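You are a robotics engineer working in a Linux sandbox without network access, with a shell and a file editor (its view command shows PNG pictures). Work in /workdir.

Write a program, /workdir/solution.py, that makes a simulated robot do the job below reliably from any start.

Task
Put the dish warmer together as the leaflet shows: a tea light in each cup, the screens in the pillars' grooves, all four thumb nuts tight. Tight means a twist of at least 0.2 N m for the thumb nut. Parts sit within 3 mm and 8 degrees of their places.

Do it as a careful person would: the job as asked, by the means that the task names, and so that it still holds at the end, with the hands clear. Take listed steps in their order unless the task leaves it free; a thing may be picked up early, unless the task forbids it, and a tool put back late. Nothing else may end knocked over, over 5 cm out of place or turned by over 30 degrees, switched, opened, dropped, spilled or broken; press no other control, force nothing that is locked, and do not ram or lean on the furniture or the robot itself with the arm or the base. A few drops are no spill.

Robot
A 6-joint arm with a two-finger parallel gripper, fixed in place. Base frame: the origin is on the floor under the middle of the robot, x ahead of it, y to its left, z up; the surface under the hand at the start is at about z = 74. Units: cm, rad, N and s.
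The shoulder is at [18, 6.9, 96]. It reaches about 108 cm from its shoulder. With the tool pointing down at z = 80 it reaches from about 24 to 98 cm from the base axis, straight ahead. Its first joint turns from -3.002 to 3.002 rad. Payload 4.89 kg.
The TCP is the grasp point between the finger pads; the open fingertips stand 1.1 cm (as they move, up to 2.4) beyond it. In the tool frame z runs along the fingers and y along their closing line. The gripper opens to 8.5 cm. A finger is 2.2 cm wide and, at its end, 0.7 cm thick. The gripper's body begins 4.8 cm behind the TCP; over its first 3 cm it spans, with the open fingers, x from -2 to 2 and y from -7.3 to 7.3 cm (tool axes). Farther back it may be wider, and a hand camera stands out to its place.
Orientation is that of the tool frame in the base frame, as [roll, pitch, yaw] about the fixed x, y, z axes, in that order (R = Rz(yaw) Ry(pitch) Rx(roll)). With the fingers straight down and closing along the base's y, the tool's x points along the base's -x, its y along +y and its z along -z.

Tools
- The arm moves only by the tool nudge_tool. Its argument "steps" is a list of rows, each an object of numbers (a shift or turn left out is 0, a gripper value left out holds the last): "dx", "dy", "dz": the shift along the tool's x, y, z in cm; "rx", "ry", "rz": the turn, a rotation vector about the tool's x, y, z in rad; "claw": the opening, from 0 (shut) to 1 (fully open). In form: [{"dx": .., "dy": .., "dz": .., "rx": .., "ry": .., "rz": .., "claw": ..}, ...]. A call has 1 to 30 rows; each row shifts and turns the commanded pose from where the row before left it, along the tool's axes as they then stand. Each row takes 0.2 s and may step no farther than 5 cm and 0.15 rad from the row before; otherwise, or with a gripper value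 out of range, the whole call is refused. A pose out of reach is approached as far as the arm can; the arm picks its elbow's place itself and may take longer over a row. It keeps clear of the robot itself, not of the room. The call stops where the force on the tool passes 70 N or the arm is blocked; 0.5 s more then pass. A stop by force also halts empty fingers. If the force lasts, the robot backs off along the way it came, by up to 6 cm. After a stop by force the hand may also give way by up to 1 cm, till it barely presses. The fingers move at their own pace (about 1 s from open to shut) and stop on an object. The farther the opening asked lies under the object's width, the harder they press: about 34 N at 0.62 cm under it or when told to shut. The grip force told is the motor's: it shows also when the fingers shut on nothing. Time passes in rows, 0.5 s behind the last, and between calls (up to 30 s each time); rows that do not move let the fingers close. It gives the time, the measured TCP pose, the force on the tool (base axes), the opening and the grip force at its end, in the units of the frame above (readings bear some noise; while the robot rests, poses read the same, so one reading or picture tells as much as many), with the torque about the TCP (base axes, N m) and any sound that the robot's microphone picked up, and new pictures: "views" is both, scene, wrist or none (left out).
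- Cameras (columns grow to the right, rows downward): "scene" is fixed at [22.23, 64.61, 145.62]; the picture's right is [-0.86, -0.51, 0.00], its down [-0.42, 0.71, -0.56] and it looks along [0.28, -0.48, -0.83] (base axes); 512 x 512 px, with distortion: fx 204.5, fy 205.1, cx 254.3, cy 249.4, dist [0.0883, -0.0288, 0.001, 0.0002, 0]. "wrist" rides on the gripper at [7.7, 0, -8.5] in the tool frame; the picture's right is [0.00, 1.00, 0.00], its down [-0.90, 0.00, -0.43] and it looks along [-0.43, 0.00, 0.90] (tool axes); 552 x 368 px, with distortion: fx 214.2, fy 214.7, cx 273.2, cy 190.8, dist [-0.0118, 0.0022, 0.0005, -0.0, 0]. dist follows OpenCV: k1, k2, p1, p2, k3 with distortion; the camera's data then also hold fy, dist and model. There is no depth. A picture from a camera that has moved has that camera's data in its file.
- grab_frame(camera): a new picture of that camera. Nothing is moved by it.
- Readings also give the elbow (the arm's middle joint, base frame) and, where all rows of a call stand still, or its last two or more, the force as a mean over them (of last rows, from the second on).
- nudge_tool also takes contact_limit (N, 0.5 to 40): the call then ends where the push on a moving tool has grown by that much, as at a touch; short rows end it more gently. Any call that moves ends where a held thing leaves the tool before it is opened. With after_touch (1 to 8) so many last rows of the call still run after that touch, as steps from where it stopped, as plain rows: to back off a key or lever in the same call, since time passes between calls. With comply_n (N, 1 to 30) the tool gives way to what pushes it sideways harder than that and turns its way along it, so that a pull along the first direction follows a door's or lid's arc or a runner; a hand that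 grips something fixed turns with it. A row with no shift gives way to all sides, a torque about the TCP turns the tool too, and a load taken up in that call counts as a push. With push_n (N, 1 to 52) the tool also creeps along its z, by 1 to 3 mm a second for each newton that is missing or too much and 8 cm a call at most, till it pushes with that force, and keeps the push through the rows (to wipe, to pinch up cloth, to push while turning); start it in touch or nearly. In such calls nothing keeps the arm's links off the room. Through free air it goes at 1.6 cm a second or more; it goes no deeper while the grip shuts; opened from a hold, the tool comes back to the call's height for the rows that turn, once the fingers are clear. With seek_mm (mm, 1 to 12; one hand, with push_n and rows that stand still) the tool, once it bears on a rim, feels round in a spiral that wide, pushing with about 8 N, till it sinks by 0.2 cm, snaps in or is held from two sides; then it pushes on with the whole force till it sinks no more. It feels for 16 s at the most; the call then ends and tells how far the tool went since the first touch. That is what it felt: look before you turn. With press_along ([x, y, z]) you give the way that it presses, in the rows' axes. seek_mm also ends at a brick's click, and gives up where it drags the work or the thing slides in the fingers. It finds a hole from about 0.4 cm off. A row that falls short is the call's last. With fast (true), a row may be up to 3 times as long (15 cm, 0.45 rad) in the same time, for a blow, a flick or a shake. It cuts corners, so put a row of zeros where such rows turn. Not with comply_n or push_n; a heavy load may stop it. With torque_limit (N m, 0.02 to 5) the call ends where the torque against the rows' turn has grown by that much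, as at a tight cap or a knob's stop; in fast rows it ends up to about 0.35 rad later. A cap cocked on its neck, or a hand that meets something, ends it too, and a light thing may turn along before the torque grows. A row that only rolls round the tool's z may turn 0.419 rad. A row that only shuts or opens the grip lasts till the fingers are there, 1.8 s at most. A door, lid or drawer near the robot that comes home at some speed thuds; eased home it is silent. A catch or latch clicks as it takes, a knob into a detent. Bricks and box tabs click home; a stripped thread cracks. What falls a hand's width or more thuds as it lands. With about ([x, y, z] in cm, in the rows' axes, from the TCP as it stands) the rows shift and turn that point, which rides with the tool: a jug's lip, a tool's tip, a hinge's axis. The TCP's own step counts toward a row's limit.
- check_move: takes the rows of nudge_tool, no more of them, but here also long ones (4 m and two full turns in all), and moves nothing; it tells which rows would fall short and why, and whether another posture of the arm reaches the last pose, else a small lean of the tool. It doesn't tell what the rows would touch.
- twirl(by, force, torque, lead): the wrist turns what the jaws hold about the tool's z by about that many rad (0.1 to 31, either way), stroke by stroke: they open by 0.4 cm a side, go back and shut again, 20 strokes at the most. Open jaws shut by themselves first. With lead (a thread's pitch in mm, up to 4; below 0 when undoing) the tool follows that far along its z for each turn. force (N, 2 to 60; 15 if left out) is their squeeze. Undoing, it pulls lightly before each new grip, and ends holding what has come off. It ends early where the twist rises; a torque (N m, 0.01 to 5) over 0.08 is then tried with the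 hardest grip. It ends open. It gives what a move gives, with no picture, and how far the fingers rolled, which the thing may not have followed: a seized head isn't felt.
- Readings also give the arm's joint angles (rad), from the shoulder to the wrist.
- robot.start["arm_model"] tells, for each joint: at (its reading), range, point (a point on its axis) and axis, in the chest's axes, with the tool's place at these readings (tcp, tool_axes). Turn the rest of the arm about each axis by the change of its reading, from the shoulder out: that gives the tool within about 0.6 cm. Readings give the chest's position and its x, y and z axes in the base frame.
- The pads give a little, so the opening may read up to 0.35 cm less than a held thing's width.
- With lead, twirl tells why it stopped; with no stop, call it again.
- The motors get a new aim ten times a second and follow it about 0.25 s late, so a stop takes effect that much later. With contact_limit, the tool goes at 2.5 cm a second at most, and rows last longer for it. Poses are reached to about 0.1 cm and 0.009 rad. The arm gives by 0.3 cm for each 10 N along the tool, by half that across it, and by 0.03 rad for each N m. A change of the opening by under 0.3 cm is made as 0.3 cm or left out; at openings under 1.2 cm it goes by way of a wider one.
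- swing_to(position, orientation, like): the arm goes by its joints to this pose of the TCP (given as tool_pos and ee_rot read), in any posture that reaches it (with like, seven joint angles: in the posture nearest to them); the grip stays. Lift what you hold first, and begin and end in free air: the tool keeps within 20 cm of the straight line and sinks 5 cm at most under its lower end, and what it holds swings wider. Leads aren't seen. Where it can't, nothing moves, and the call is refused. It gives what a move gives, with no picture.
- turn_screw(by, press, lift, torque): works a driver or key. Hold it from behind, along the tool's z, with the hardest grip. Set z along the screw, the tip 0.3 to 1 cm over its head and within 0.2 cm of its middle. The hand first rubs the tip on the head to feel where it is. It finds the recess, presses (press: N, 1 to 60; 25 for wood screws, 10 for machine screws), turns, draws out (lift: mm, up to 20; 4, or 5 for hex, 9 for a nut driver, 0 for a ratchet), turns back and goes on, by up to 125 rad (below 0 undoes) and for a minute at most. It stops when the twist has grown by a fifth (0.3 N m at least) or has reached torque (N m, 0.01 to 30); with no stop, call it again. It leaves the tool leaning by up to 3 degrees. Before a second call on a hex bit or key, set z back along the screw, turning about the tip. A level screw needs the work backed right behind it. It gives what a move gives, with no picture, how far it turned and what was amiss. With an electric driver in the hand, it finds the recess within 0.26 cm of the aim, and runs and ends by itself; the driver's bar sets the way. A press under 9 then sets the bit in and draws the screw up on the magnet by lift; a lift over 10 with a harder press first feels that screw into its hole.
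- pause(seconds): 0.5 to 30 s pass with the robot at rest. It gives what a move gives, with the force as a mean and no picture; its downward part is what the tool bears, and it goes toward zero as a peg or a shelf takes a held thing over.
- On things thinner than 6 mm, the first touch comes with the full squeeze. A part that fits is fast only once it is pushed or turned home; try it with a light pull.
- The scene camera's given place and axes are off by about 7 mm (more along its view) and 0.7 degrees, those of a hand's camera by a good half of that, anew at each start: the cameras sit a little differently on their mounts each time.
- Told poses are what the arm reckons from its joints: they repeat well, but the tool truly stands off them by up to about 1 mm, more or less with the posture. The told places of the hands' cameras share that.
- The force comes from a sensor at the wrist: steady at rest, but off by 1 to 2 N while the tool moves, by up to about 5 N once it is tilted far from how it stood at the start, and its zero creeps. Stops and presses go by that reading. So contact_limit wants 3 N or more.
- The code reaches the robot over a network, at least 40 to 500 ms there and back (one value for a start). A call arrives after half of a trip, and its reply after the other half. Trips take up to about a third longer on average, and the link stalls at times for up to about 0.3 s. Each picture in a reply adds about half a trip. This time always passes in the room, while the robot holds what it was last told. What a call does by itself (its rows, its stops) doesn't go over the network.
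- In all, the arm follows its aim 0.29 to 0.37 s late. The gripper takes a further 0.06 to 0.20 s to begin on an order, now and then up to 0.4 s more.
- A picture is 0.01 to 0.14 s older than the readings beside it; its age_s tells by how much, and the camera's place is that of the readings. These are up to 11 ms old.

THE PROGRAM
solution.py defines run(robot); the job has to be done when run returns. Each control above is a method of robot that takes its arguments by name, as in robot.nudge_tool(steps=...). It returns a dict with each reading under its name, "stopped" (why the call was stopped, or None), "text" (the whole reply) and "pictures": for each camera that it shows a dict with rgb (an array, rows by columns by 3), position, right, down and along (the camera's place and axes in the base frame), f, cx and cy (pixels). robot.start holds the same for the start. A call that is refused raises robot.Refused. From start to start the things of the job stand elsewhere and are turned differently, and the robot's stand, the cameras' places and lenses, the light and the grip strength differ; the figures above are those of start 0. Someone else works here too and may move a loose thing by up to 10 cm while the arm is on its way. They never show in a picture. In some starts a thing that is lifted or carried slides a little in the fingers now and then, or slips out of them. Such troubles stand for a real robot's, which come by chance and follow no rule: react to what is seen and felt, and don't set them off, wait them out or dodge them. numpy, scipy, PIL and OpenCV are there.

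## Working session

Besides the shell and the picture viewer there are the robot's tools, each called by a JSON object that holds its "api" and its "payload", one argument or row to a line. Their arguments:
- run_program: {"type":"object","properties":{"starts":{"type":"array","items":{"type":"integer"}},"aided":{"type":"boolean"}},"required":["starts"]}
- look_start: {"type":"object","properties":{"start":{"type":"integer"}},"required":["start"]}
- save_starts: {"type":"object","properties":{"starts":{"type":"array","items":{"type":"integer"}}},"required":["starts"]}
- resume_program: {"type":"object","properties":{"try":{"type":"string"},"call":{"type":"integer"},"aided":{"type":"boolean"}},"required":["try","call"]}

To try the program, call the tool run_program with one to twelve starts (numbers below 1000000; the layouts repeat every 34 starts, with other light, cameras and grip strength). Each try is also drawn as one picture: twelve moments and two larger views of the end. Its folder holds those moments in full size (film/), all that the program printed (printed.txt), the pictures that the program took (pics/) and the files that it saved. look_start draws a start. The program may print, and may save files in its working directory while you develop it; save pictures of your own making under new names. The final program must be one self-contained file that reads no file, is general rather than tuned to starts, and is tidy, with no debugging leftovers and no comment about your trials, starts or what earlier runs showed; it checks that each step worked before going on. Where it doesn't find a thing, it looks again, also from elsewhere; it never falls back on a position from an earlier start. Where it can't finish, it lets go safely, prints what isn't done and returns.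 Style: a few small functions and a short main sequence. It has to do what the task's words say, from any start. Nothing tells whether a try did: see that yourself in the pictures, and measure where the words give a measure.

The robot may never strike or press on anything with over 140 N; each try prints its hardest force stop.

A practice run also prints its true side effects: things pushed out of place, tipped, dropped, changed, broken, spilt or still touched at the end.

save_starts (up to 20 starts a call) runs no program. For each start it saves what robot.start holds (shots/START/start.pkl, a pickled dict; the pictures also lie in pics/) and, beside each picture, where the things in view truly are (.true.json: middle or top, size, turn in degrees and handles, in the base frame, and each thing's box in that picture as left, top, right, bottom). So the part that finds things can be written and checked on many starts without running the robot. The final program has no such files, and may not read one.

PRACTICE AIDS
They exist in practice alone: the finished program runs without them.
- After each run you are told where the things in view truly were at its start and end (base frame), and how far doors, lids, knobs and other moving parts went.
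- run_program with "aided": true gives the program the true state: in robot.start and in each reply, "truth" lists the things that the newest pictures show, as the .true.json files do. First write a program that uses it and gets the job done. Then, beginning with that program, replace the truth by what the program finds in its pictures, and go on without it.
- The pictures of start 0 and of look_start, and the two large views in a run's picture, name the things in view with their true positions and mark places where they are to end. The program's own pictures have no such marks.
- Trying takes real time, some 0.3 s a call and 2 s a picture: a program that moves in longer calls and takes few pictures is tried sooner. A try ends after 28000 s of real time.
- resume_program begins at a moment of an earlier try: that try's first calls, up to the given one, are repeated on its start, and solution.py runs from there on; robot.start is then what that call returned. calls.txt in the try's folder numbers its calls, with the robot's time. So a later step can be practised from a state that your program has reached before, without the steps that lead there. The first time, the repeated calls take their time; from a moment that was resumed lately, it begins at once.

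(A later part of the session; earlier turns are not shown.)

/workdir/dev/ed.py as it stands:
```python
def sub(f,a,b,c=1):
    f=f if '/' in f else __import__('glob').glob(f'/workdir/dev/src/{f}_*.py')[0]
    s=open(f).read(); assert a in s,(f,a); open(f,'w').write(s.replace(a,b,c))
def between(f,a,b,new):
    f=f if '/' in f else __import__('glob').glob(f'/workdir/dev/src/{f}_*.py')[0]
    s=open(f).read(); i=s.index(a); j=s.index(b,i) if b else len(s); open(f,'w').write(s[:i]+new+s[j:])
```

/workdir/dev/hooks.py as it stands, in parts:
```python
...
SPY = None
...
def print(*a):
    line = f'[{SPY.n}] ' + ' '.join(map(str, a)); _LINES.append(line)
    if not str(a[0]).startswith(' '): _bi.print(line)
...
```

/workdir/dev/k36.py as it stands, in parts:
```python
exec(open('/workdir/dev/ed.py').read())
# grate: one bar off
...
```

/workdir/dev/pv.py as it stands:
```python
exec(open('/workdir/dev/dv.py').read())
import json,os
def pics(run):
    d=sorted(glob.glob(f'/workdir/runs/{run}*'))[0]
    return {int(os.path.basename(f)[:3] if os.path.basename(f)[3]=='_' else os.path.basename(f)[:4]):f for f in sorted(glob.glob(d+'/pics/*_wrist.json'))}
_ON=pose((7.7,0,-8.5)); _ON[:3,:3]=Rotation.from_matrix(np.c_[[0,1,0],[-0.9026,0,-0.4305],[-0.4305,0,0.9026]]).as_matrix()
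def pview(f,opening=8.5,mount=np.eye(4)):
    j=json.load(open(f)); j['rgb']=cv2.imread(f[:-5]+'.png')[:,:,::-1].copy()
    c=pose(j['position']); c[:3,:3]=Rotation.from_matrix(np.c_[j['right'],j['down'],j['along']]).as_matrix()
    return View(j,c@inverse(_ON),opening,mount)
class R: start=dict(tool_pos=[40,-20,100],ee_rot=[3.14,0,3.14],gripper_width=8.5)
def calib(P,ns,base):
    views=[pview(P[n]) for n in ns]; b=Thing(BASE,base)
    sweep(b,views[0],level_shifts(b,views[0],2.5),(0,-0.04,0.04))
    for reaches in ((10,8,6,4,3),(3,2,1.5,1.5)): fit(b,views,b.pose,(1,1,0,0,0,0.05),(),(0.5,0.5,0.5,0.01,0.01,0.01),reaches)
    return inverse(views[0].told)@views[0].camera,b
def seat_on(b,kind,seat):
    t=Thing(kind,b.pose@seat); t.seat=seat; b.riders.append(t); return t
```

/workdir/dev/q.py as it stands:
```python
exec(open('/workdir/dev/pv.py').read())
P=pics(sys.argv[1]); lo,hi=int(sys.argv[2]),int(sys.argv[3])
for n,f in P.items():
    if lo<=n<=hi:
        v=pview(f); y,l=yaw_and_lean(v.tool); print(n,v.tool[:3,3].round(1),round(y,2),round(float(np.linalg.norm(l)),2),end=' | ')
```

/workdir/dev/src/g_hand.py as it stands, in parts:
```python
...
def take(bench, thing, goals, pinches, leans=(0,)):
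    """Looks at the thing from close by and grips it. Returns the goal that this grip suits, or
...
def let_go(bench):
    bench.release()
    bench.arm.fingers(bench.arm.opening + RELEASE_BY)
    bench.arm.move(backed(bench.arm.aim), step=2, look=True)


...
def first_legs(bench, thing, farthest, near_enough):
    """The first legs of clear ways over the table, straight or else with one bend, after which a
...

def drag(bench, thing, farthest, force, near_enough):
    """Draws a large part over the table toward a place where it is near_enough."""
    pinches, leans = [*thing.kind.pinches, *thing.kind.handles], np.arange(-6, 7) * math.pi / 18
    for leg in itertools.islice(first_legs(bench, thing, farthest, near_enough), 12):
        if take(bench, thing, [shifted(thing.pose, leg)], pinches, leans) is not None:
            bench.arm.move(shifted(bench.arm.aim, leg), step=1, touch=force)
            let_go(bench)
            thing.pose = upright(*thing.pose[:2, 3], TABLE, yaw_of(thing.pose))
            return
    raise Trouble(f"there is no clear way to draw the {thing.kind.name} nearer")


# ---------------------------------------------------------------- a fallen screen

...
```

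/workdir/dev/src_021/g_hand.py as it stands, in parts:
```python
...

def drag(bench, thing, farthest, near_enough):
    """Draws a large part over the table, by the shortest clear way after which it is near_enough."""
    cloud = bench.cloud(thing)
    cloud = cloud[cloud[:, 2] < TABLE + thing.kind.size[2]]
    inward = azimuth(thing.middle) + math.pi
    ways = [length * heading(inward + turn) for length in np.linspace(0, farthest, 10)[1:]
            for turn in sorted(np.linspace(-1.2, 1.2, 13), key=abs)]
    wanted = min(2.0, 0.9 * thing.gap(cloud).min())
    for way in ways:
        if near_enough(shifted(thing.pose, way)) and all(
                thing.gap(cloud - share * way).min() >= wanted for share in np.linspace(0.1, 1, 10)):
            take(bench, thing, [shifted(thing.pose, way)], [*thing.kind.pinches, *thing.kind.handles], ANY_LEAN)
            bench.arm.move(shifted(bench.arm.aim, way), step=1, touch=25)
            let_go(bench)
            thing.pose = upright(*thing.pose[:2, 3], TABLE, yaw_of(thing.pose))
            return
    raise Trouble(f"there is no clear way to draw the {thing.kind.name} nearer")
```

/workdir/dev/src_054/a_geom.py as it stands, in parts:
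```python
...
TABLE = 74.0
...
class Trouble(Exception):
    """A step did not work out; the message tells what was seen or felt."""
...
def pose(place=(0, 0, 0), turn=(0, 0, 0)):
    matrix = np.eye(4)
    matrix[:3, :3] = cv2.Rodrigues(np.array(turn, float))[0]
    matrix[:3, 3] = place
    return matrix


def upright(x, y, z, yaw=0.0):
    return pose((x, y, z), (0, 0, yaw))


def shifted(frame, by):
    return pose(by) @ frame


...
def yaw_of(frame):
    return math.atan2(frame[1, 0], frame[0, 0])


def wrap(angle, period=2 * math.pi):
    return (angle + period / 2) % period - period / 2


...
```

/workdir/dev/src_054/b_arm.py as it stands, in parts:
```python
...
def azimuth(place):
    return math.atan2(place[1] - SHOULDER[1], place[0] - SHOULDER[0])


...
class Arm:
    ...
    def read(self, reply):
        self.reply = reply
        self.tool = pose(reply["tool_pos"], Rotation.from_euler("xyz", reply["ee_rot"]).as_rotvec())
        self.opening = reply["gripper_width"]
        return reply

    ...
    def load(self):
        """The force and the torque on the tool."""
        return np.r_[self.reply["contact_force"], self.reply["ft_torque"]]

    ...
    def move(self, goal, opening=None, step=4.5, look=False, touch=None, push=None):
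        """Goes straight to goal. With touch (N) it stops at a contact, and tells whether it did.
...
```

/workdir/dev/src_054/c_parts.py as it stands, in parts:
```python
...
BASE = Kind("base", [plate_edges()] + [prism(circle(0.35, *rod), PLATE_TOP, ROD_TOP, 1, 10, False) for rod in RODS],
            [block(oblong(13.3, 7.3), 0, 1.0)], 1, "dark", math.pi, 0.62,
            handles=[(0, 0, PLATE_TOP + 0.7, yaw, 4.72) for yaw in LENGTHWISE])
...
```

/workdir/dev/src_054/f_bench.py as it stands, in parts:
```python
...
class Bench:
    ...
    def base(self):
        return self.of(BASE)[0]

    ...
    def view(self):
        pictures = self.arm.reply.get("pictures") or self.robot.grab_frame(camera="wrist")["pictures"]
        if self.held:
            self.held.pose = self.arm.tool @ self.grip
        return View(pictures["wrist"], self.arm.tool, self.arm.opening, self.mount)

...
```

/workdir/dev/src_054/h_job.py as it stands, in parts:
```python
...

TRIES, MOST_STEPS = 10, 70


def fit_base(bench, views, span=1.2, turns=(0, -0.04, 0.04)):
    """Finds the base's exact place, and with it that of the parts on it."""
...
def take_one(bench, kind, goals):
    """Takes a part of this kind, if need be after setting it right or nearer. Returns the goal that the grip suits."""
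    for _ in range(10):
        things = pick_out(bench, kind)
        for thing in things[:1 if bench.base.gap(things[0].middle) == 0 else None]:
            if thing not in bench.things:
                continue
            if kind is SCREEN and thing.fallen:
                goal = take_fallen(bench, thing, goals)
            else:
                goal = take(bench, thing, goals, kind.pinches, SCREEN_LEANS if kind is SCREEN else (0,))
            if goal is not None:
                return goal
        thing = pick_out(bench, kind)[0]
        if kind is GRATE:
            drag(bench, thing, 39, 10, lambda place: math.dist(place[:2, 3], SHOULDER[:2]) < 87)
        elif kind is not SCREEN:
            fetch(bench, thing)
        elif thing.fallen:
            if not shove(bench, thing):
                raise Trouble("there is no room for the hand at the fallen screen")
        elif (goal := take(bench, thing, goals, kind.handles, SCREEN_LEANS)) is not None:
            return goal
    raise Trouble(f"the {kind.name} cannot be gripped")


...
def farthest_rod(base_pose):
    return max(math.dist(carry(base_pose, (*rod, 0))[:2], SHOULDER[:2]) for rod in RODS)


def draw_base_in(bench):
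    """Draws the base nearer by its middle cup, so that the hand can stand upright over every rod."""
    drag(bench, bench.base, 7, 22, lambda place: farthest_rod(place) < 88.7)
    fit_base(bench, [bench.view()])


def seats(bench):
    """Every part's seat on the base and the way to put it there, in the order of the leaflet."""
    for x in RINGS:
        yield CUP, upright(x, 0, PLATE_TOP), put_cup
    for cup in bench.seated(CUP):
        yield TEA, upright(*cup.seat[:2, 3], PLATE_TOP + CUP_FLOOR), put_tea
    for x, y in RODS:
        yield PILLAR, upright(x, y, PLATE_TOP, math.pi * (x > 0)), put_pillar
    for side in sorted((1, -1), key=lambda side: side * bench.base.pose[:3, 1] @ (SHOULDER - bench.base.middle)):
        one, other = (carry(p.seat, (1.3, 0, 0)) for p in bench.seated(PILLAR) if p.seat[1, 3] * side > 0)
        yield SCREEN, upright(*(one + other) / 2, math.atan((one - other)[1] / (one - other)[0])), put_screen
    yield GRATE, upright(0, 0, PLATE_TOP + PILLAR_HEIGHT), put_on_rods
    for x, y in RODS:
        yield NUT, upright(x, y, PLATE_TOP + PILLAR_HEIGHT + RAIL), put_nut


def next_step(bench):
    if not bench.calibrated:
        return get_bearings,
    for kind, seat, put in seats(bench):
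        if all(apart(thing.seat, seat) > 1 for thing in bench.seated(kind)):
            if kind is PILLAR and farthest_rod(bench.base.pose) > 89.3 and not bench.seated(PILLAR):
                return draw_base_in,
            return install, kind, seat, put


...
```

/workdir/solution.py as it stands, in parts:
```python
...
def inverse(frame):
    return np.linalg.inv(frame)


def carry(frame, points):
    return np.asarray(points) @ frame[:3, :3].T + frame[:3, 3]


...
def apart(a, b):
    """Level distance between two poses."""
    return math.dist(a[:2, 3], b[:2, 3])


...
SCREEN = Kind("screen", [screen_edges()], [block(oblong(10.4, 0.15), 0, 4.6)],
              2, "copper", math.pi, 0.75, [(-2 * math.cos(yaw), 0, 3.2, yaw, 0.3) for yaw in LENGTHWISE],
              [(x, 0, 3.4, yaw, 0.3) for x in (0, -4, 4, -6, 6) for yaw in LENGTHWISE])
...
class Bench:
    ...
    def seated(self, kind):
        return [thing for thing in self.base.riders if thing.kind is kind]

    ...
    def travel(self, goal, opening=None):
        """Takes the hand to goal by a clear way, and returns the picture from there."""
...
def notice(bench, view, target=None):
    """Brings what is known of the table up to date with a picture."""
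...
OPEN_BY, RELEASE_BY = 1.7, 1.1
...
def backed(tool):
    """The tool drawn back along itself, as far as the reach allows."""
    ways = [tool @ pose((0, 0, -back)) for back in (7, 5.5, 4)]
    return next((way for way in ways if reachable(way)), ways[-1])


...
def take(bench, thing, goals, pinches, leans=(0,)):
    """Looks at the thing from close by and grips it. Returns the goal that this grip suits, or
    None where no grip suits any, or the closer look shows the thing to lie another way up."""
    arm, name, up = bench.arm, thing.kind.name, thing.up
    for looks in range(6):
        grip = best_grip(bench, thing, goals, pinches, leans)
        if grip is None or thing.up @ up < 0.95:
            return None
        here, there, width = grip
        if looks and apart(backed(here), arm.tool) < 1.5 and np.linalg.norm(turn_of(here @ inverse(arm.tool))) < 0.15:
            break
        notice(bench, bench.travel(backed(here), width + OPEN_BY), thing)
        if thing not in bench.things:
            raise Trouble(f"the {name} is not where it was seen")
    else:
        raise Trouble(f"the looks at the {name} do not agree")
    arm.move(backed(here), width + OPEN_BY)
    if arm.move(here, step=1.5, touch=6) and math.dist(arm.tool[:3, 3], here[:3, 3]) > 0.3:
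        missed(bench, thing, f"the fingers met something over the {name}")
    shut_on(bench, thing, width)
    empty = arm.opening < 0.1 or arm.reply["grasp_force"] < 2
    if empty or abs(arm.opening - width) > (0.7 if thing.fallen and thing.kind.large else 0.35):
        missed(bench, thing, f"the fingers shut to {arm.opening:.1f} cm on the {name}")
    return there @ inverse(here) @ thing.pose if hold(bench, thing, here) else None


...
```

```bash
cd /workdir; python - <<'E'
exec(open('/workdir/dev/ed.py').read())
between('g','def drag(','# ---------------------------------------------------------------- a fallen screen','''def drag(bench, thing, farthest, near_enough):
    """Draws a large part over the table toward a place where it is near_enough. The heavy base goes
    by its middle cup: that is pressed into its ring meanwhile, and the pull allows for the arm's give."""
    arm, pinches, leans = bench.arm, [*thing.kind.pinches, *thing.kind.handles], np.arange(-6, 7) * math.pi / 18
    for leg in itertools.islice(first_legs(bench, thing, farthest, near_enough), 12):
        if take(bench, thing, [shifted(thing.pose, leg)], pinches, leans) is not None:
            if thing.kind is BASE:
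                give = (0.6 + 0.3 * bench.troubles) * leg / np.linalg.norm(leg)
                arm.move(shifted(arm.aim, leg + give), step=0.3, push=12)
            else:
                arm.move(shifted(arm.aim, leg), step=1, touch=10)
            let_go(bench)
            thing.pose = upright(*thing.pose[:2, 3], TABLE, yaw_of(thing.pose))
            return
    raise Trouble(f"there is no clear way to draw the {thing.kind.name} nearer")


''')
sub('h','drag(bench, thing, 39, 10, lambda','drag(bench, thing, 39, lambda')
between('h','def draw_base_in(','def seats(','''def draw_base_in(bench):
    """Draws the base nearer, so that the hand can stand upright over every rod."""
    drag(bench, bench.base, 7, lambda place: farthest_rod(place) < ROD_REACH - 0.6)
    fit_base(bench, [bench.view()], 2.0)
    if farthest_rod(bench.base.pose) > ROD_REACH:
        raise Trouble("the base has not come near enough")


''')
sub('h','farthest_rod(bench.base.pose) > 89.3 and','farthest_rod(bench.base.pose) > ROD_REACH and')
sub('h','TRIES, MOST_STEPS = 10, 70\n','TRIES, MOST_STEPS = 10, 70\nROD_REACH = 89.3\n')
E
python - <<'E'
exec(open('/workdir/dev/dv.py').read())
import json
for k in range(34):
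    T=json.load(open(f'/workdir/shots/{k}/pics/000_scene.true.json'))['things']
    x=[t for t in T if t['name']=='warmer base'][0]; p=upright(*x['centre'][:2],TABLE,math.radians(x['yaw']))
    if farthest_rod(p)>88.8: print(k,round(farthest_rod(p),1),'pull angle to long axis',round(math.degrees(wrap(azimuth(p[:3,3])-yaw_of(p),math.pi))))
E
python dev/q.py 054_start94 380 470; grep -n "" runs/054_start94/printed.txt
```

```text
4 89.9 pull angle to long axis -74
18 91.1 pull angle to long axis -40
21 91.9 pull angle to long axis -73
24 90.8 pull angle to long axis 71
381 [ 80.8 -40.4  83.8] 2.09 0.0 | 384 [ 80.9 -40.4  83.8] -0.26 0.0 | 388 [ 80.8 -40.4  83.8] 2.1 0.0 | 391 [ 80.9 -40.4  83.8] -0.26 0.0 | 394 [ 80.8 -40.4  83.8] 2.09 0.01 | 397 [ 80.8 -40.4  83.8] -0.26 0.0 | 399 [ 80.8 -40.4  90.8] -0.26 0.01 | 400 [ 83.7 -41.2  94. ] -0.26 0.01 | 401 [ 75.2 -31.2 101. ] -0.43 0.0 | 403 [ 80.9 -40.4  83.8] -0.79 0.0 | 406 [ 80.8 -40.4  83.9] 2.09 0.0 | 410 [ 80.8 -40.4  83.8] -0.79 0.0 | 413 [ 80.8 -40.4  83.8] 2.1 0.0 | 416 [ 80.9 -40.4  83.8] -0.79 0.0 | 419 [ 80.8 -40.4  83.8] 2.09 0.0 | 421 [ 80.9 -40.4  90.8] 2.09 0.0 | 422 [ 79.3 -37.8  93.9] 2.09 0.0 | 423 [ 75.2 -31.2 101. ] -0.42 0.0 | 425 [ 80.8 -40.4  83.8] -0.26 0.0 | 428 [ 80.8 -40.4  83.8] 2.09 0.0 | 432 [ 80.8 -40.5  83.8] -0.26 0.0 | 435 [ 80.8 -40.4  83.8] 2.09 0.0 | 438 [ 80.8 -40.4  83.9] -0.26 0.0 | 441 [ 80.8 -40.4  83.8] 2.09 0.01 | 443 [ 80.8 -40.4  90.8] 2.09 0.0 | 444 [ 79.3 -37.8  94. ] 2.09 0.0 | 445 [ 75.1 -31.2 101. ] -0.42 0.0 | 447 [ 80.8 -40.4  83.8] -1.31 0.0 | 450 [ 80.8 -40.4  83.8] 2.09 0.0 | 454 [ 80.7 -40.4  76.8] 2.09 0.0 | 458 [ 69.7 -31.4  91.7] -2.62 0.0 | 459 [ 60.3 -34.1  88.3] -2.62 0.0 | 469 [ 60.4 -34.1  92. ] -1.79 0.0 | 470 [ 58.4 -34.3  91.7] -3.09 0.0 | 1:Trouble: stopped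 in row 1: the held thing left the tool; the commanded pose is now the measured one.
2:Trouble: stopped in row 4: the held thing left the tool; the commanded pose is now the measured one.
3:Trouble: stopped in row 3: the held thing left the tool; the commanded pose is now the measured one.
4:Trouble: the looks at the thumb nut do not agree.
5:Trouble: the looks at the thumb nut do not agree.
6:Trouble: the looks at the thumb nut do not agree.
7:The dish warmer is put together.
```

```bash
cd /workdir; python - <<'E'
exec(open('/workdir/dev/ed.py').read())
sub('g','''        notice(bench, bench.travel(backed(here), width + OPEN_BY), thing)
        if thing not in bench.things:
            raise Trouble(f"the {name} is not where it was seen")
''','''        before = thing.pose
        notice(bench, bench.travel(backed(here), width + OPEN_BY), thing)
        if thing not in bench.things:
            raise Trouble(f"the {name} is not where it was seen")
        if looks > 1 and np.allclose(before, thing.pose, atol=0.2):
            here = thing.pose @ inverse(before) @ here
            break
''')
E
cat > dev/exp_part.py <<'E'

_next_step = next_step
_draw = draw_base_in
DRAWN = []
def draw_base_in(bench):
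    a = bench.base.pose.copy()
    try: _draw(bench); DRAWN.append(1)
    finally: print('drawn', round(farthest_rod(a), 2), '->', round(farthest_rod(bench.base.pose), 2), 'by', round(apart(a, bench.base.pose), 2))
def next_step(bench):
    if DRAWN or bench.calibrated and len(bench.seated(SCREEN)) == 2: return None
    return _next_step(bench)
_aim_at = aim_at
def aim_at(bench, place, height):
    _aim_at(bench, place, height)
    if bench.held.kind is SCREEN:
        o = SPY.grab_frame(camera='wrist'); now = bench.arm.tool @ bench.grip
        T = lambda n: [t for t in o.get('truth', []) if t['name'] == n]
        s = sorted(T('wind screen'), key=lambda t: math.dist(t['centre'][:2], now[:2, 3]))[:1]
        b = inverse(bench.base.pose)
        print('    aim', (b @ place)[:2, 3].round(2), round(wrap(yaw_of(b @ place), math.pi), 4), 'now', (b @ now)[:2, 3].round(2), round(wrap(yaw_of(b @ now), math.pi), 4), 'truth', [carry(b, t['centre']).round(2) for t in s])
E
cat dev/src/*.py dev/hooks.py dev/exp_part.py > solution.py; python -c "import solution"; rm -rf __pycache__
```

```text
(no output)
```

{"api": "run_program", "payload": {
  "starts": [86,21,24,88,77],
  "aided": true
}}

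```text
start 86: the program ran to its end; ended at 387 s after 152 calls; force stops 0; side effects: none; picture: runs/057_start86/film.png
truly, at the start (base frame, cm): warmer base middle [79.8, -27.5, 78.5], turned -160.0 degrees; candle cup middle [69.1, -45.5, 74.7], turned 154.0 degrees; tea light middle [62.9, -53.8, 74.9], turned 139.0 degrees; candle cup middle [34.4, -36.6, 74.7], turned -153.0 degrees; tea light middle [59.9, -39.9, 74.9], turned 35.0 degrees; candle cup middle [39.3, -47.3, 74.7], turned 79.0 degrees; tea light middle [46.6, -26.0, 74.9], turned -27.0 degrees; grooved pillar middle [62.4, -69.9, 77.1], turned -58.0 degrees; grooved pillar middle [56.8, -26.4, 77.1], turned 174.0 degrees; grooved pillar middle [49.3, -51.8, 77.1], turned -59.0 degrees; grooved pillar middle [46.8, -45.7, 77.1], turned 125.0 degrees; wind screen middle [94.0, -10.6, 76.9], turned -45.0 degrees; wind screen middle [90.5, -14.1, 76.9], turned -45.0 degrees; top grate middle [111.6, -3.9, 75.1], turned -24.0 degrees; thumb nut middle [68.2, -16.2, 74.7], turned 113.0 degrees; thumb nut middle [63.1, -13.7, 74.7], turned 28.0 degrees
truly, at the end (base frame, cm): warmer base middle [78.1, -26.1, 78.5], turned -163.0 degrees; candle cup middle [84.6, -24.3, 75.9], turned -115.0 degrees; tea light middle [84.6, -24.3, 76.6], turned -117.0 degrees; candle cup middle [71.7, -28.1, 75.9], turned 100.0 degrees; tea light middle [78.1, -26.0, 76.6], turned 89.0 degrees; candle cup middle [78.1, -26.1, 75.9], turned 163.0 degrees; tea light middle [71.7, -28.3, 76.6], turned -117.0 degrees; grooved pillar middle [62.4, -69.9, 77.1], turned -58.0 degrees; grooved pillar middle [56.8, -26.4, 77.1], turned 174.0 degrees; grooved pillar middle [49.3, -51.8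, 77.1], turned -59.0 degrees; grooved pillar middle [46.8, -45.7, 77.1], turned 125.0 degrees; wind screen middle [94.0, -10.6, 76.9], turned -45.0 degrees; wind screen middle [90.5, -14.1, 76.9], turned -45.0 degrees; top grate middle [111.6, -3.9, 75.1], turned -24.0 degrees; thumb nut middle [68.2, -16.2, 74.7], turned 113.0 degrees; thumb nut middle [63.1, -13.7, 74.7], turned 28.0 degrees
[40] Trouble: the fingers shut to 0.0 cm on the cup.
[141] drawn 91.12 -> 89.71 by 1.67
[141] Trouble: the base has not come near enough.
[152] drawn 89.68 -> 89.28 by 0.43
[152] Not in place: 1 x grate, 2 x screen, 4 x thumb nut, 4 x pillar
cpu 51 seated 6

start 21: the program ran to its end; ended at 492 s after 195 calls; force stops 0; side effects: none; picture: runs/057_start21/film.png
truly, at the start (base frame, cm): warmer base middle [84.7, 25.6, 78.5], turned 91.0 degrees; candle cup middle [68.1, 20.2, 74.7], turned 84.0 degrees; tea light middle [59.0, 15.1, 74.9], turned 62.0 degrees; candle cup middle [103.9, 5.2, 74.7], turned 44.0 degrees; tea light middle [108.6, -14.9, 74.9], turned -3.0 degrees; candle cup middle [79.4, -16.4, 74.7], turned -120.0 degrees; tea light middle [90.4, -22.8, 74.9], turned 80.0 degrees; grooved pillar middle [63.4, 30.2, 77.1], turned -33.0 degrees; grooved pillar middle [74.5, -4.5, 77.1], turned -174.0 degrees; grooved pillar middle [90.9, 0.7, 77.1], turned -104.0 degrees; grooved pillar middle [54.4, -10.5, 77.1], turned -56.0 degrees; wind screen middle [84.0, 49.0, 76.9], turned 0.0 degrees; wind screen middle [84.0, 44.0, 76.9], turned 0.0 degrees; top grate middle [74.2, 67.3, 75.1], turned -139.0 degrees; thumb nut middle [92.2, 7.9, 74.7], turned -39.0 degrees; thumb nut middle [85.9, 5.3, 74.7], turned -144.0 degrees
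truly, at the end (base frame, cm): warmer base middle [82.1, 24.7, 78.5], turned 90.0 degrees; candle cup middle [82.1, 17.9, 75.9], turned -54.0 degrees; tea light middle [82.2, 17.9, 76.6], turned -27.0 degrees; candle cup middle [82.2, 31.5, 75.9], turned 119.0 degrees; tea light middle [82.3, 31.5, 76.6], turned 98.0 degrees; candle cup middle [82.0, 24.7, 75.9], turned -113.0 degrees; tea light middle [82.1, 24.7, 76.6], turned 138.0 degrees; grooved pillar middle [63.4, 30.2, 77.1], turned -33.0 degrees; grooved pillar middle [74.5, -4.5, 77.1], turned -174.0 degrees; grooved pillar middle [90.9, 0.7, 77.1], turned -104.0 degrees; grooved pillar middle [54.4, -10.5, 77.1], turned -56.0 degrees; wind screen middle [84.0, 49.0, 76.9], turned 0.0 degrees; wind screen middle [84.0, 44.0, 76.9], turned 0.0 degrees; top grate middle [74.2, 67.3, 75.1], turned -139.0 degrees; thumb nut middle [85.9, 5.3, 74.7], turned -144.0 degrees; thumb nut middle [63.4, 5.4, 74.7], turned 68.0 degrees
[84] Trouble: the cup does not show in its place.
[107] fetch cup [103.9   5.2  74.8] up [0. 0. 1.]
[162] fetch tea light [107.8 -14.7  74.9] up [0. 0. 1.]
[195] drawn 91.82 -> 89.25 by 2.75
[195] Not in place: 1 x grate, 2 x screen, 4 x thumb nut, 4 x pillar
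cpu 31 seated 6

start 24: the program ran to its end; ended at 698 s after 258 calls; force stops 0; side effects: none; picture: runs/057_start24/film.png
truly, at the start (base frame, cm): warmer base middle [76.4, -40.9, 78.5], turned 79.0 degrees; candle cup middle [46.9, -35.1, 74.7], turned 130.0 degrees; tea light middle [66.3, -24.6, 74.9], turned -127.0 degrees; candle cup middle [48.8, -80.9, 74.7], turned -119.0 degrees; tea light middle [28.3, -46.0, 74.9], turned 173.0 degrees; candle cup middle [57.6, -62.1, 74.7], turned 72.0 degrees; tea light middle [74.2, -74.6, 74.9], turned -173.0 degrees; grooved pillar middle [53.2, -25.1, 77.1], turned -20.0 degrees; grooved pillar middle [71.3, -66.9, 77.1], turned 85.0 degrees; grooved pillar middle [51.2, -41.4, 77.1], turned 152.0 degrees; grooved pillar middle [41.8, -64.9, 77.1], turned -127.0 degrees; wind screen middle [90.5, -21.2, 76.9], turned -45.0 degrees; wind screen middle [87.0, -24.7, 76.9], turned -45.0 degrees; top grate middle [105.0, -11.6, 75.1], turned 170.0 degrees; thumb nut middle [60.7, -28.2, 74.7], turned 55.0 degrees; thumb nut middle [68.9, -62.5, 74.7], turned -44.0 degrees
truly, at the end (base frame, cm): warmer base middle [76.4, -40.9, 78.5], turned 79.0 degrees; candle cup middle [75.1, -47.6, 75.9], turned 44.0 degrees; tea light middle [76.3, -40.9, 76.6], turned -156.0 degrees; candle cup middle [77.7, -34.3, 76.0], turned -10.0 degrees; tea light middle [75.2, -47.6, 76.6], turned 117.0 degrees; candle cup middle [76.4, -40.9, 75.9], turned 60.0 degrees; tea light middle [81.0, -76.9, 74.9], turned -175.0 degrees; grooved pillar middle [53.2, -25.1, 77.1], turned -20.0 degrees; grooved pillar middle [71.3, -66.9, 77.1], turned 85.0 degrees; grooved pillar middle [51.2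, -41.4, 77.1], turned 152.0 degrees; grooved pillar middle [41.8, -64.9, 77.1], turned -127.0 degrees; wind screen middle [90.5, -21.2, 76.9], turned -45.0 degrees; wind screen middle [87.0, -24.7, 76.9], turned -45.0 degrees; top grate middle [105.0, -11.6, 75.1], turned 170.0 degrees; thumb nut middle [60.7, -28.2, 74.7], turned 55.0 degrees; thumb nut middle [51.6, -74.2, 74.7], turned 172.0 degrees
2  74.9] up [0. 0. 1.]
[195] fetch tea light [ 81.  -77.2  74.9] up [0. 0. 1.]
[196] fetch tea light [ 81.  -77.2  74.9] up [0. 0. 1.]
[197] fetch tea light [ 81.  -77.2  74.9] up [0. 0. 1.]
[198] fetch tea light [ 81.  -77.2  74.9] up [0. 0. 1.]
[199] fetch tea light [ 81.  -77.2  74.9] up [0. 0. 1.]
[200] fetch tea light [ 81.  -77.2  74.9] up [0. 0. 1.]
[201] fetch tea light [ 81.  -77.2  74.9] up [0. 0. 1.]
[202] fetch tea light [ 81.  -77.1  74.9] up [0. 0. 1.]
[203] fetch tea light [ 81.  -77.2  74.9] up [0. 0. 1.]
[204] Trouble: the tea light cannot be gripped.
[210] fetch tea light [ 81.  -77.1  74.9] up [0. 0. 1.]
[211] fetch tea light [ 81.  -77.2  74.9] up [0. 0. 1.]
[212] fetch tea light [ 81.  -77.1  74.9] up [0. 0. 1.]
[213] fetch tea light [ 81.  -77.1  74.9] up [0. 0. 1.]
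[214] fetch tea light [ 81.  -77.1  74.9] up [0. 0. 1.]
[215] fetch tea light [ 81.  -77.1  74.9] up [0. 0. 1.]
[216] fetch tea light [ 81.  -77.1  74.9] up [0. 0. 1.]
[217] fetch tea light [ 81.  -77.1  74.9] up [0. 0. 1.]
[218] fetch tea light [ 81.  -77.1  74.9] up [0. 0. 1.]
[219] fetch tea light [ 81.  -77.1  74.9] up [0. 0. 1.]
[220] Trouble: the tea light cannot be gripped.
[226] fetch tea light [ 81.  -77.1  74.9] up [0. 0. 1.]
[227] fetch tea light [ 81.  -77.2  74.9] up [0. 0. 1.]
[228] fetch tea light [ 81.  -77.2  74.9] up [0. 0. 1.]
[229] fetch tea light [ 81.  -77.2  74.9] up [0. 0. 1.]
[230] fetch tea light [ 81.  -77.1  74.9] up [0. 0. 1.]
[231] fetch tea light [ 81.  -77.1  74.9] up [0. 0. 1.]
[232] fetch tea light [ 81.  -77.2  74.9] up [0. 0. 1.]
[233] fetch tea light [ 81.  -77.2  74.9] up [0. 0. 1.]
[234] fetch tea light [ 81.  -77.2  74.9] up [0. 0. 1.]
[235] fetch tea light [ 81.  -77.2  74.9] up [0. 0. 1.]
[236] Trouble: the tea light cannot be gripped.
[242] fetch tea light [ 81.  -77.1  74.9] up [0. 0. 1.]
[243] fetch tea light [ 81.  -77.2  74.9] up [0. 0. 1.]
[244] fetch tea light [ 81.  -77.2  74.9] up [0. 0. 1.]
[245] fetch tea light [ 81.  -77.1  74.9] up [0. 0. 1.]
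[246] fetch tea light [ 81.  -77.2  74.9] up [0. 0. 1.]
[247] fetch tea light [ 81.  -77.2  74.9] up [0. 0. 1.]
[248] fetch tea light [ 81.  -77.1  74.9] up [0. 0. 1.]
[249] fetch tea light [ 81.  -77.2  74.9] up [0. 0. 1.]
[250] fetch tea light [ 81.  -77.2  74.9] up [0. 0. 1.]
[251] fetch tea light [ 81.  -77.1  74.9] up [0. 0. 1.]
[252] Trouble: the tea light cannot be gripped.
[258] Not in place: 1 x grate, 2 x screen, 4 x thumb nut, 4 x pillar, 1 x tea light
cpu 221 seated 5

start 88: the program ran to its end; ended at 622 s after 264 calls; force stops 0; side effects: none; picture: runs/057_start88/film.png
truly, at the start (base frame, cm): warmer base middle [63.7, -28.4, 78.5], turned -135.0 degrees; candle cup middle [38.5, -19.1, 74.7], turned -77.0 degrees; tea light middle [44.1, -43.4, 74.9], turned 48.0 degrees; candle cup middle [53.4, -15.4, 74.7], turned 0.0 degrees; tea light middle [45.8, -24.0, 74.9], turned 148.0 degrees; candle cup middle [34.1, -26.4, 74.7], turned 158.0 degrees; tea light middle [36.7, -69.3, 74.9], turned -51.0 degrees; grooved pillar middle [56.1, -55.9, 77.1], turned 6.0 degrees; grooved pillar middle [73.2, -42.5, 77.1], turned -101.0 degrees; grooved pillar middle [58.8, -46.7, 77.1], turned 146.0 degrees; grooved pillar middle [67.1, -47.9, 77.1], turned -49.0 degrees; wind screen middle [83.4, -14.1, 76.9], turned -45.0 degrees; wind screen middle [79.9, -17.7, 76.9], turned -45.0 degrees; top grate middle [95.5, -5.0, 75.1], turned -40.0 degrees; thumb nut middle [37.6, -48.4, 74.7], turned -14.0 degrees; thumb nut middle [51.2, -44.8, 74.7], turned 67.0 degrees
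truly, at the end (base frame, cm): warmer base middle [63.7, -28.4, 78.5], turned -135.0 degrees; candle cup middle [58.9, -33.1, 75.9], turned 163.0 degrees; tea light middle [63.7, -28.4, 76.6], turned 77.0 degrees; candle cup middle [68.6, -23.6, 75.9], turned 104.0 degrees; tea light middle [59.0, -33.1, 76.6], turned 55.0 degrees; candle cup middle [63.7, -28.4, 75.9], turned -125.0 degrees; tea light middle [68.5, -23.6, 76.6], turned 23.0 degrees; grooved pillar middle [75.5, -24.5, 78.3], turned -136.0 degrees; grooved pillar middle [59.7, -40.1, 78.3], turned 45.0 degrees; grooved pillar middle [67.8, -16.7, 78.3], turned -136.0 degrees; grooved pillar middle [51.8, -32.3, 78.3], turned 47.0 degrees; wind screen middle [67.6, -32.2, 77.5], turned 45.0 degrees; wind screen middle [59.8, -24.4, 77.5], turned 44.0 degrees; top grate middle [95.5, -5.0, 75.1], turned -40.0 degrees; thumb nut middle [37.6, -48.4, 74.7], turned -14.0 degrees; thumb nut middle [51.2, -44.8, 74.7], turned 67.0 degrees
[184] Trouble: the screen does not show in the fingers.
[206] Trouble: stopped in row 2: the held thing left the tool; the commanded pose is now the measured one.
[210] DROP wind screen bring tool [ 82.  -19.   83.2] from [ 83.3 -20.4] on base [19.6 -6.1  9.2] [([83.2, -20.3, 78.3], 0)]
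[264] Not in place: 1 x grate, 4 x thumb nut
cpu 49 seated 12

start 77: the program ran to its end; ended at 1078 s after 538 calls; force stops 0; side effects: none; picture: runs/057_start77/film.png
truly, at the start (base frame, cm): warmer base middle [72.1, -36.7, 78.5], turned -135.0 degrees; candle cup middle [87.4, -44.0, 74.7], turned 119.0 degrees; tea light middle [39.6, -34.7, 74.9], turned -103.0 degrees; candle cup middle [49.7, -42.5, 74.7], turned 118.0 degrees; tea light middle [59.2, -56.3, 74.9], turned 136.0 degrees; candle cup middle [58.1, -74.5, 74.7], turned 123.0 degrees; tea light middle [38.9, -47.6, 74.9], turned 33.0 degrees; grooved pillar middle [62.9, -69.3, 77.1], turned -32.0 degrees; grooved pillar middle [76.0, -50.9, 77.1], turned -96.0 degrees; grooved pillar middle [72.0, -57.1, 77.1], turned -96.0 degrees; grooved pillar middle [55.6, -37.5, 77.1], turned 43.0 degrees; wind screen middle [90.5, -21.2, 76.9], turned -45.0 degrees; wind screen middle [87.0, -24.7, 76.9], turned -45.0 degrees; top grate middle [95.7, -0.1, 75.1], turned 161.0 degrees; thumb nut middle [48.6, -30.6, 74.7], turned -157.0 degrees; thumb nut middle [53.1, -65.0, 74.7], turned 36.0 degrees
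truly, at the end (base frame, cm): warmer base middle [72.1, -36.7, 78.5], turned -135.0 degrees; candle cup middle [76.9, -32.0, 75.9], turned -77.0 degrees; tea light middle [67.4, -41.5, 76.6], turned -180.0 degrees; candle cup middle [67.4, -41.5, 75.9], turned -16.0 degrees; tea light middle [76.9, -32.0, 76.6], turned -162.0 degrees; candle cup middle [72.1, -36.7, 75.9], turned 124.0 degrees; tea light middle [72.1, -36.8, 76.6], turned 62.0 degrees; grooved pillar middle [68.2, -48.5, 78.3], turned 44.0 degrees; grooved pillar middle [83.9, -32.8, 78.3], turned -134.0 degrees; grooved pillar middle [60.5, -40.7, 78.3], turned 45.0 degrees; grooved pillar middle [76.2, -25.0, 78.3], turned -134.0 degrees; wind screen middle [68.3, -32.9, 77.5], turned 45.0 degrees; wind screen middle [76.1, -40.7, 77.5], turned 45.0 degrees; top grate middle [95.7, -0.1, 75.1], turned 161.0 degrees; thumb nut middle [48.6, -30.6, 74.7], turned -157.0 degrees; thumb nut middle [53.1, -65.0, 74.7], turned 36.0 degrees
[47] fetch cup [ 87.5 -43.9  74.8] up [0. 0. 1.]
[293] Trouble: the screen does not go into its grooves.
[420] Trouble: the screen does not go into its grooves.
[538] Not in place: 1 x grate, 4 x thumb nut
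cpu 40 seated 12
```

```bash
cd /workdir; grep -n -E "seat pillar|aim|lower screen|screen \[|base \[|Trouble|seat screen" runs/057_start77/lines.txt | sed 's/array//g; s/  */ /g' | awk -F'[][]' '$2>140' | cut -d: -f2- | cut -c1-150 | head -90
```

```text
[141] base [-0.03 -0. ] -0.0005 [0.89 0.56]
[142] base [ 0.01 -0.01] -0.0008 [0.74 0.52]
[149] base [0.02 0.02] -0.0015 [0.8 0.44]
[149] seat pillar True [-0.07 -0.05 0.01] [-0.001 0.017 0.017] 0.76
[158] base [-0.02 0.01] 0.0011 [0.85 0.58]
[159] base [ 0. -0.] 0.0002 [0.73 0.53]
[166] base [ 0. -0.02] 0.0004 [0.8 0.45]
[166] seat pillar True [-0.11 -0.07 -0.05] [-0.004 0.023 0.016] 0.81
[174] base [-0.01 0.02] -0.0003 [0.84 0.57]
[175] base [0.02 0. ] 0.0002 [0.72 0.53]
[182] base [0.01 0.01] 0.0008 [0.74 0.44]
[182] seat pillar True [ 0.06 -0.05 -0.03] [-0. -0.004 0.005] 0.72
[187] screen [-0.01 0.02 0. ] [-0. -0. -0.004] [0.73 0.4 ] at [-2.01 0.02 5.65]
[190] base [ 0.01 -0.04] -0.0021 [0.83 0.64]
[191] base [0.03 0.01] -0.0008 [0.74 0.57]
[198] lower screen -2.2 -> -0.01 True [0.4, 0.0, 1.4] [-0.01, 0.02, 0.03]
[199] screen [-0.05 -0.02 -0. ] [-0. 0. -0.001] [0.83 0.36] at [-2.06 -0. 5.64]
[202] aim [ 0.06 -5.51] 0.0031 now [ 0.08 -5.46] 0.0019 truth [([ 0.06, -5.43, 10.3 ])]
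[203] lower screen 5.5 -> 5.89 True [-0.2, -0.1, -0.3] [0.02, -0.03, 0.01]
[206] lower screen -2.2 -> -0.05 True [-0.1, -0.3, 1.3] [0.11, -0.09, 0.0]
[207] screen [-0.05 0.06 -0. ] [ 0. 0. -0.001] [0.8 0.38] at [-2.11 0.06 5.59]
[210] aim [ 0.18 -5.51] 0.0031 now [ 0.19 -5.48] 0.0031 truth [([ 0.13, -5.5 , 10.3 ])]
[211] lower screen 5.5 -> 6.07 True [0.4, -0.5, -0.5] [0.08, 0.06, 0.0]
[214] lower screen -2.2 -> -0.05 True [0.1, -0.1, 1.2] [0.08, -0.02, 0.02]
[215] screen [-0.03 -0.01 -0. ] [ 0. -0. 0.] [0.77 0.38] at [-2.14 0.05 5.54]
[218] aim [ 0.06 -5.43] 0.0031 now [ 0.09 -5.38] 0.0027 truth [([ 0.06, -5.43, 10.3 ])]
[219] lower screen 5.5 -> 5.64 False [-0.6, -1.3, 3.1] [0.28, -0.21, 0.04]
[222] lower screen -2.2 -> -0.06 True [0.1, -1.0, 1.5] [0.09, 0.11, 0.01]
[223] screen [0.03 0.01 0. ] [-0. -0. -0.002] [0.82 0.37] at [-2.11 0.06 5.48]
[226] aim [ 0.06 -5.51] -0.0029 now [ 0.1 -5.47] -0.0047 truth [([ 0.06, -5.57, 10.3 ])]
[227] lower screen 5.5 -> 6.06 True [0.1, -0.5, -0.5] [0.08, 0.02, 0.01]
[230] lower screen -2.2 -> -0.01 True [-0.1, -0.4, 1.4] [-0.02, 0.1, 0.03]
[231] screen [-0.01 0.01 -0. ] [0. 0. 0.] [0.79 0.39] at [-2.12 0.07 5.47]
[234] aim [ 0.06 -5.51] 0.0091 now [ 0.09 -5.49] 0.01 truth [([ 0.06, -5.57, 10.3 ])]
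[235] lower screen 5.5 -> 6.04 True [0.6, -0.6, -0.1] [0.1, 0.08, 0.02]
[238] lower screen -2.2 -> -0.01 True [0.0, 0.0, 1.5] [0.05, -0.03, 0.0]
[239] screen [-0.03 0. -0. ] [ 0. 0. -0.] [0.8 0.41] at [-2.15 0.07 5.45]
[242] aim [ 0.06 -5.59] 0.0031 now [ 0.08 -5.57] 0.0021 truth [([-1.00e-02, -5.64e+00, 1.03e+01])]
[243] lower screen 5.5 -> 5.62 False [-0.5, -1.9, 3.7] [0.37, -0.17, 0.01]
[246] lower screen -2.2 -> -0.05 True [0.2, -0.4, 1.3] [0.13, -0.02, 0.02]
[247] screen [-0.03 -0. -0. ] [-0. -0. -0.001] [0.8 0.38] at [-2.18 0.07 5.4 ]
[250] aim [-0.06 -5.51] 0.0031 now [-0.09 -5.52] 0.0014 truth [([-0.15, -5.64, 10.3 ])]
[251] lower screen 5.5 -> 6.19 True [0.2, -0.8, 1.3] [0.14, 0.01, 0.01]
[254] lower screen -2.2 -> -0.02 True [0.7, 0.0, 1.6] [0.0, 0.08, 0.02]
[255] screen [0.05 0.02 0. ] [-0. 0. -0.] [0.91 0.37] at [-2.12 0.09 5.38]
[258] aim [ 0.18 -5.43] 0.0031 now [ 0.19 -5.38] 0.0017 truth [([ 0.2 , -5.43, 10.3 ])]
[259] lower screen 5.5 -> 5.62 False [-0.4, -0.8, 2.7] [0.22, -0.19, 0.03]
[262] lower screen -2.2 -> -0.08 True [0.2, -0.2, 1.2] [0.14, -0.01, 0.02]
[263] screen [-0.09 -0. -0. ] [-0. -0. 0.] [0.82 0.38] at [-2.21 0.09 5.3 ]
[268] aim [ 0.18 -5.51] -0.0029 now [ 0.24 -5.46] -0.0054 truth [([ 0.13, -5.5 , 10.3 ])]
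[269] lower screen 5.5 -> 5.76 True [-0.1, -0.1, -0.1] [0.02, -0.03, 0.05]
[272] lower screen -2.2 -> -0.04 True [-0.3, -0.6, 1.9] [0.0, 0.04, 0.03]
[273] screen [-0.03 0. -0. ] [ 0. -0. -0.] [0.84 0.38] at [-2.24 0.09 5.26]
[276] aim [ 0.18 -5.51] 0.0091 now [ 0.15 -5.45] 0.0109 truth [([ 0.06, -5.57, 10.3 ])]
[277] lower screen 5.5 -> 5.7 False [-0.3, -0.4, 2.6] [0.19, -0.15, 0.03]
[280] lower screen -2.2 -> -0.03 True [-0.1, -0.3, 1.6] [0.09, -0.04, 0.02]
[281] screen [0.05 0.04 0. ] [-0. 0. 0.] [0.77 0.36] at [-2.19 0.12 5.23]
[288] aim [ 0.18 -5.59] 0.0031 now [ 0.19 -5.64] 0.0039 truth [([ 0.2 , -5.71, 10.3 ])]
[289] lower screen 5.5 -> 6.09 True [0.1, -0.3, -0.5] [0.06, 0.02, 0.02]
[292] lower screen -2.2 -> -0.04 True [-0.3, -0.3, 1.6] [0.09, -0.08, 0.02]
[293] screen [-0.01 0.02 -0. ] [-0. -0. -0.] [0.87 0.36] at [-2.2 0.15 5.19]
[293] Trouble: the screen does not go into its grooves.
[301] base [-0.06 -0.01] -0.0002 [0.75 1. ]
[310] screen [0.03 0.06 0. ] [-0. -0. -0.003] [0.69 0.4 ] at [-1.97 0.06 5.67]
[313] base [0.02 0.01] 0.0008 [0.84 0.63]
[314] base [0.02 0.01] -0.0001 [0.72 0.57]
[317] lower screen -2.2 -> -0.01 True [0.4, -0.6, 1.9] [0.05, 0.04, 0.03]
[318] screen [-0.01 -0.02 0. ] [ 0. 0. -0.004] [0.77 0.39] at [-1.98 0.04 5.66]
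[321] aim [ 0.06 -5.51] 0.0031 now [ 0.07 -5.49] 0.0046 truth [([ 0.07, -5.57, 10.3 ])]
[322] lower screen 5.5 -> 5.63 False [-0.5, -1.2, 3.3] [0.31, -0.23, 0.05]
[325] lower screen -2.2 -> -0.04 True [0.7, -0.7, 1.3] [0.13, 0.02, 0.01]
[326] screen [-0.07 0.03 -0. ] [-0. 0. -0.002] [0.93 0.38] at [-2.05 0.07 5.62]
[329] aim [ 0.18 -5.51] 0.0031 now [ 0.16 -5.47] 0.0046 truth [([ 0.14, -5.5 , 10.3 ])]
[330] lower screen 5.5 -> 5.93 True [0.5, -1.1, -0.4] [0.16, 0.08, 0.0]
[333] lower screen -2.2 -> -0.04 True [0.3, -0.2, 1.9] [-0.03, 0.1, 0.03]
[334] screen [-0.01 0. -0. ] [-0. 0. 0.001] [0.79 0.36] at [-2.06 0.08 5.58]
[337] aim [ 0.06 -5.43] 0.0031 now [ 0.08 -5.41] 0.005 truth [([-0. , -5.5, 10.3])]
[338] lower screen 5.5 -> 5.95 True [0.5, -0.5, -0.7] [0.09, 0.07, 0.01]
[341] lower screen -2.2 -> -0.05 True [0.6, 0.0, 1.4] [0.03, 0.03, 0.01]
[342] screen [-0.01 0. -0. ] [-0. -0. -0.001] [0.84 0.37] at [-2.07 0.08 5.53]
[345] aim [ 0.06 -5.51] -0.0029 now [ 0.02 -5.52] -0.0032 truth [([-0. , -5.64, 10.3 ])]
[346] lower screen 5.5 -> 5.89 True [0.4, -0.4, 0.7] [0.06, 0.05, 0.01]
[349] lower screen -2.2 -> -0.06 True [0.6, -0.8, 1.5] [0.06, 0.14, 0.03]
[350] screen [-0.01 -0.03 -0. ] [-0. -0. -0.001] [0.8 0.38] at [-2.08 0.05 5.47]
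[355] aim [ 0.06 -5.51] 0.0091 now [ 0.05 -5.54] 0.006 truth [([ 0.07, -5.57, 10.2 ])]
[356] lower screen 5.5 -> 5.63 False [-0.4, -1.1, 3.0] [0.23, -0.21, -0.01]
[359] lower screen -2.2 -> -0.03 True [-0.1, -0.1, 2.3] [-0.11, 0.05, 0.05]
[360] screen [-0.07 0.04 -0. ] [-0. 0. 0.001] [0.8 0.39] at [-2.15 0.09 5.44]
[367] aim [ 0.06 -5.59] 0.0031 now [ 0.05 -5.59] 0.0042 truth [([-0.07, -5.71, 10.3 ])]
[368] lower screen 5.5 -> 5.63 False [-0.4, -1.4, 4.0] [0.31, -0.12, 0.02]
```

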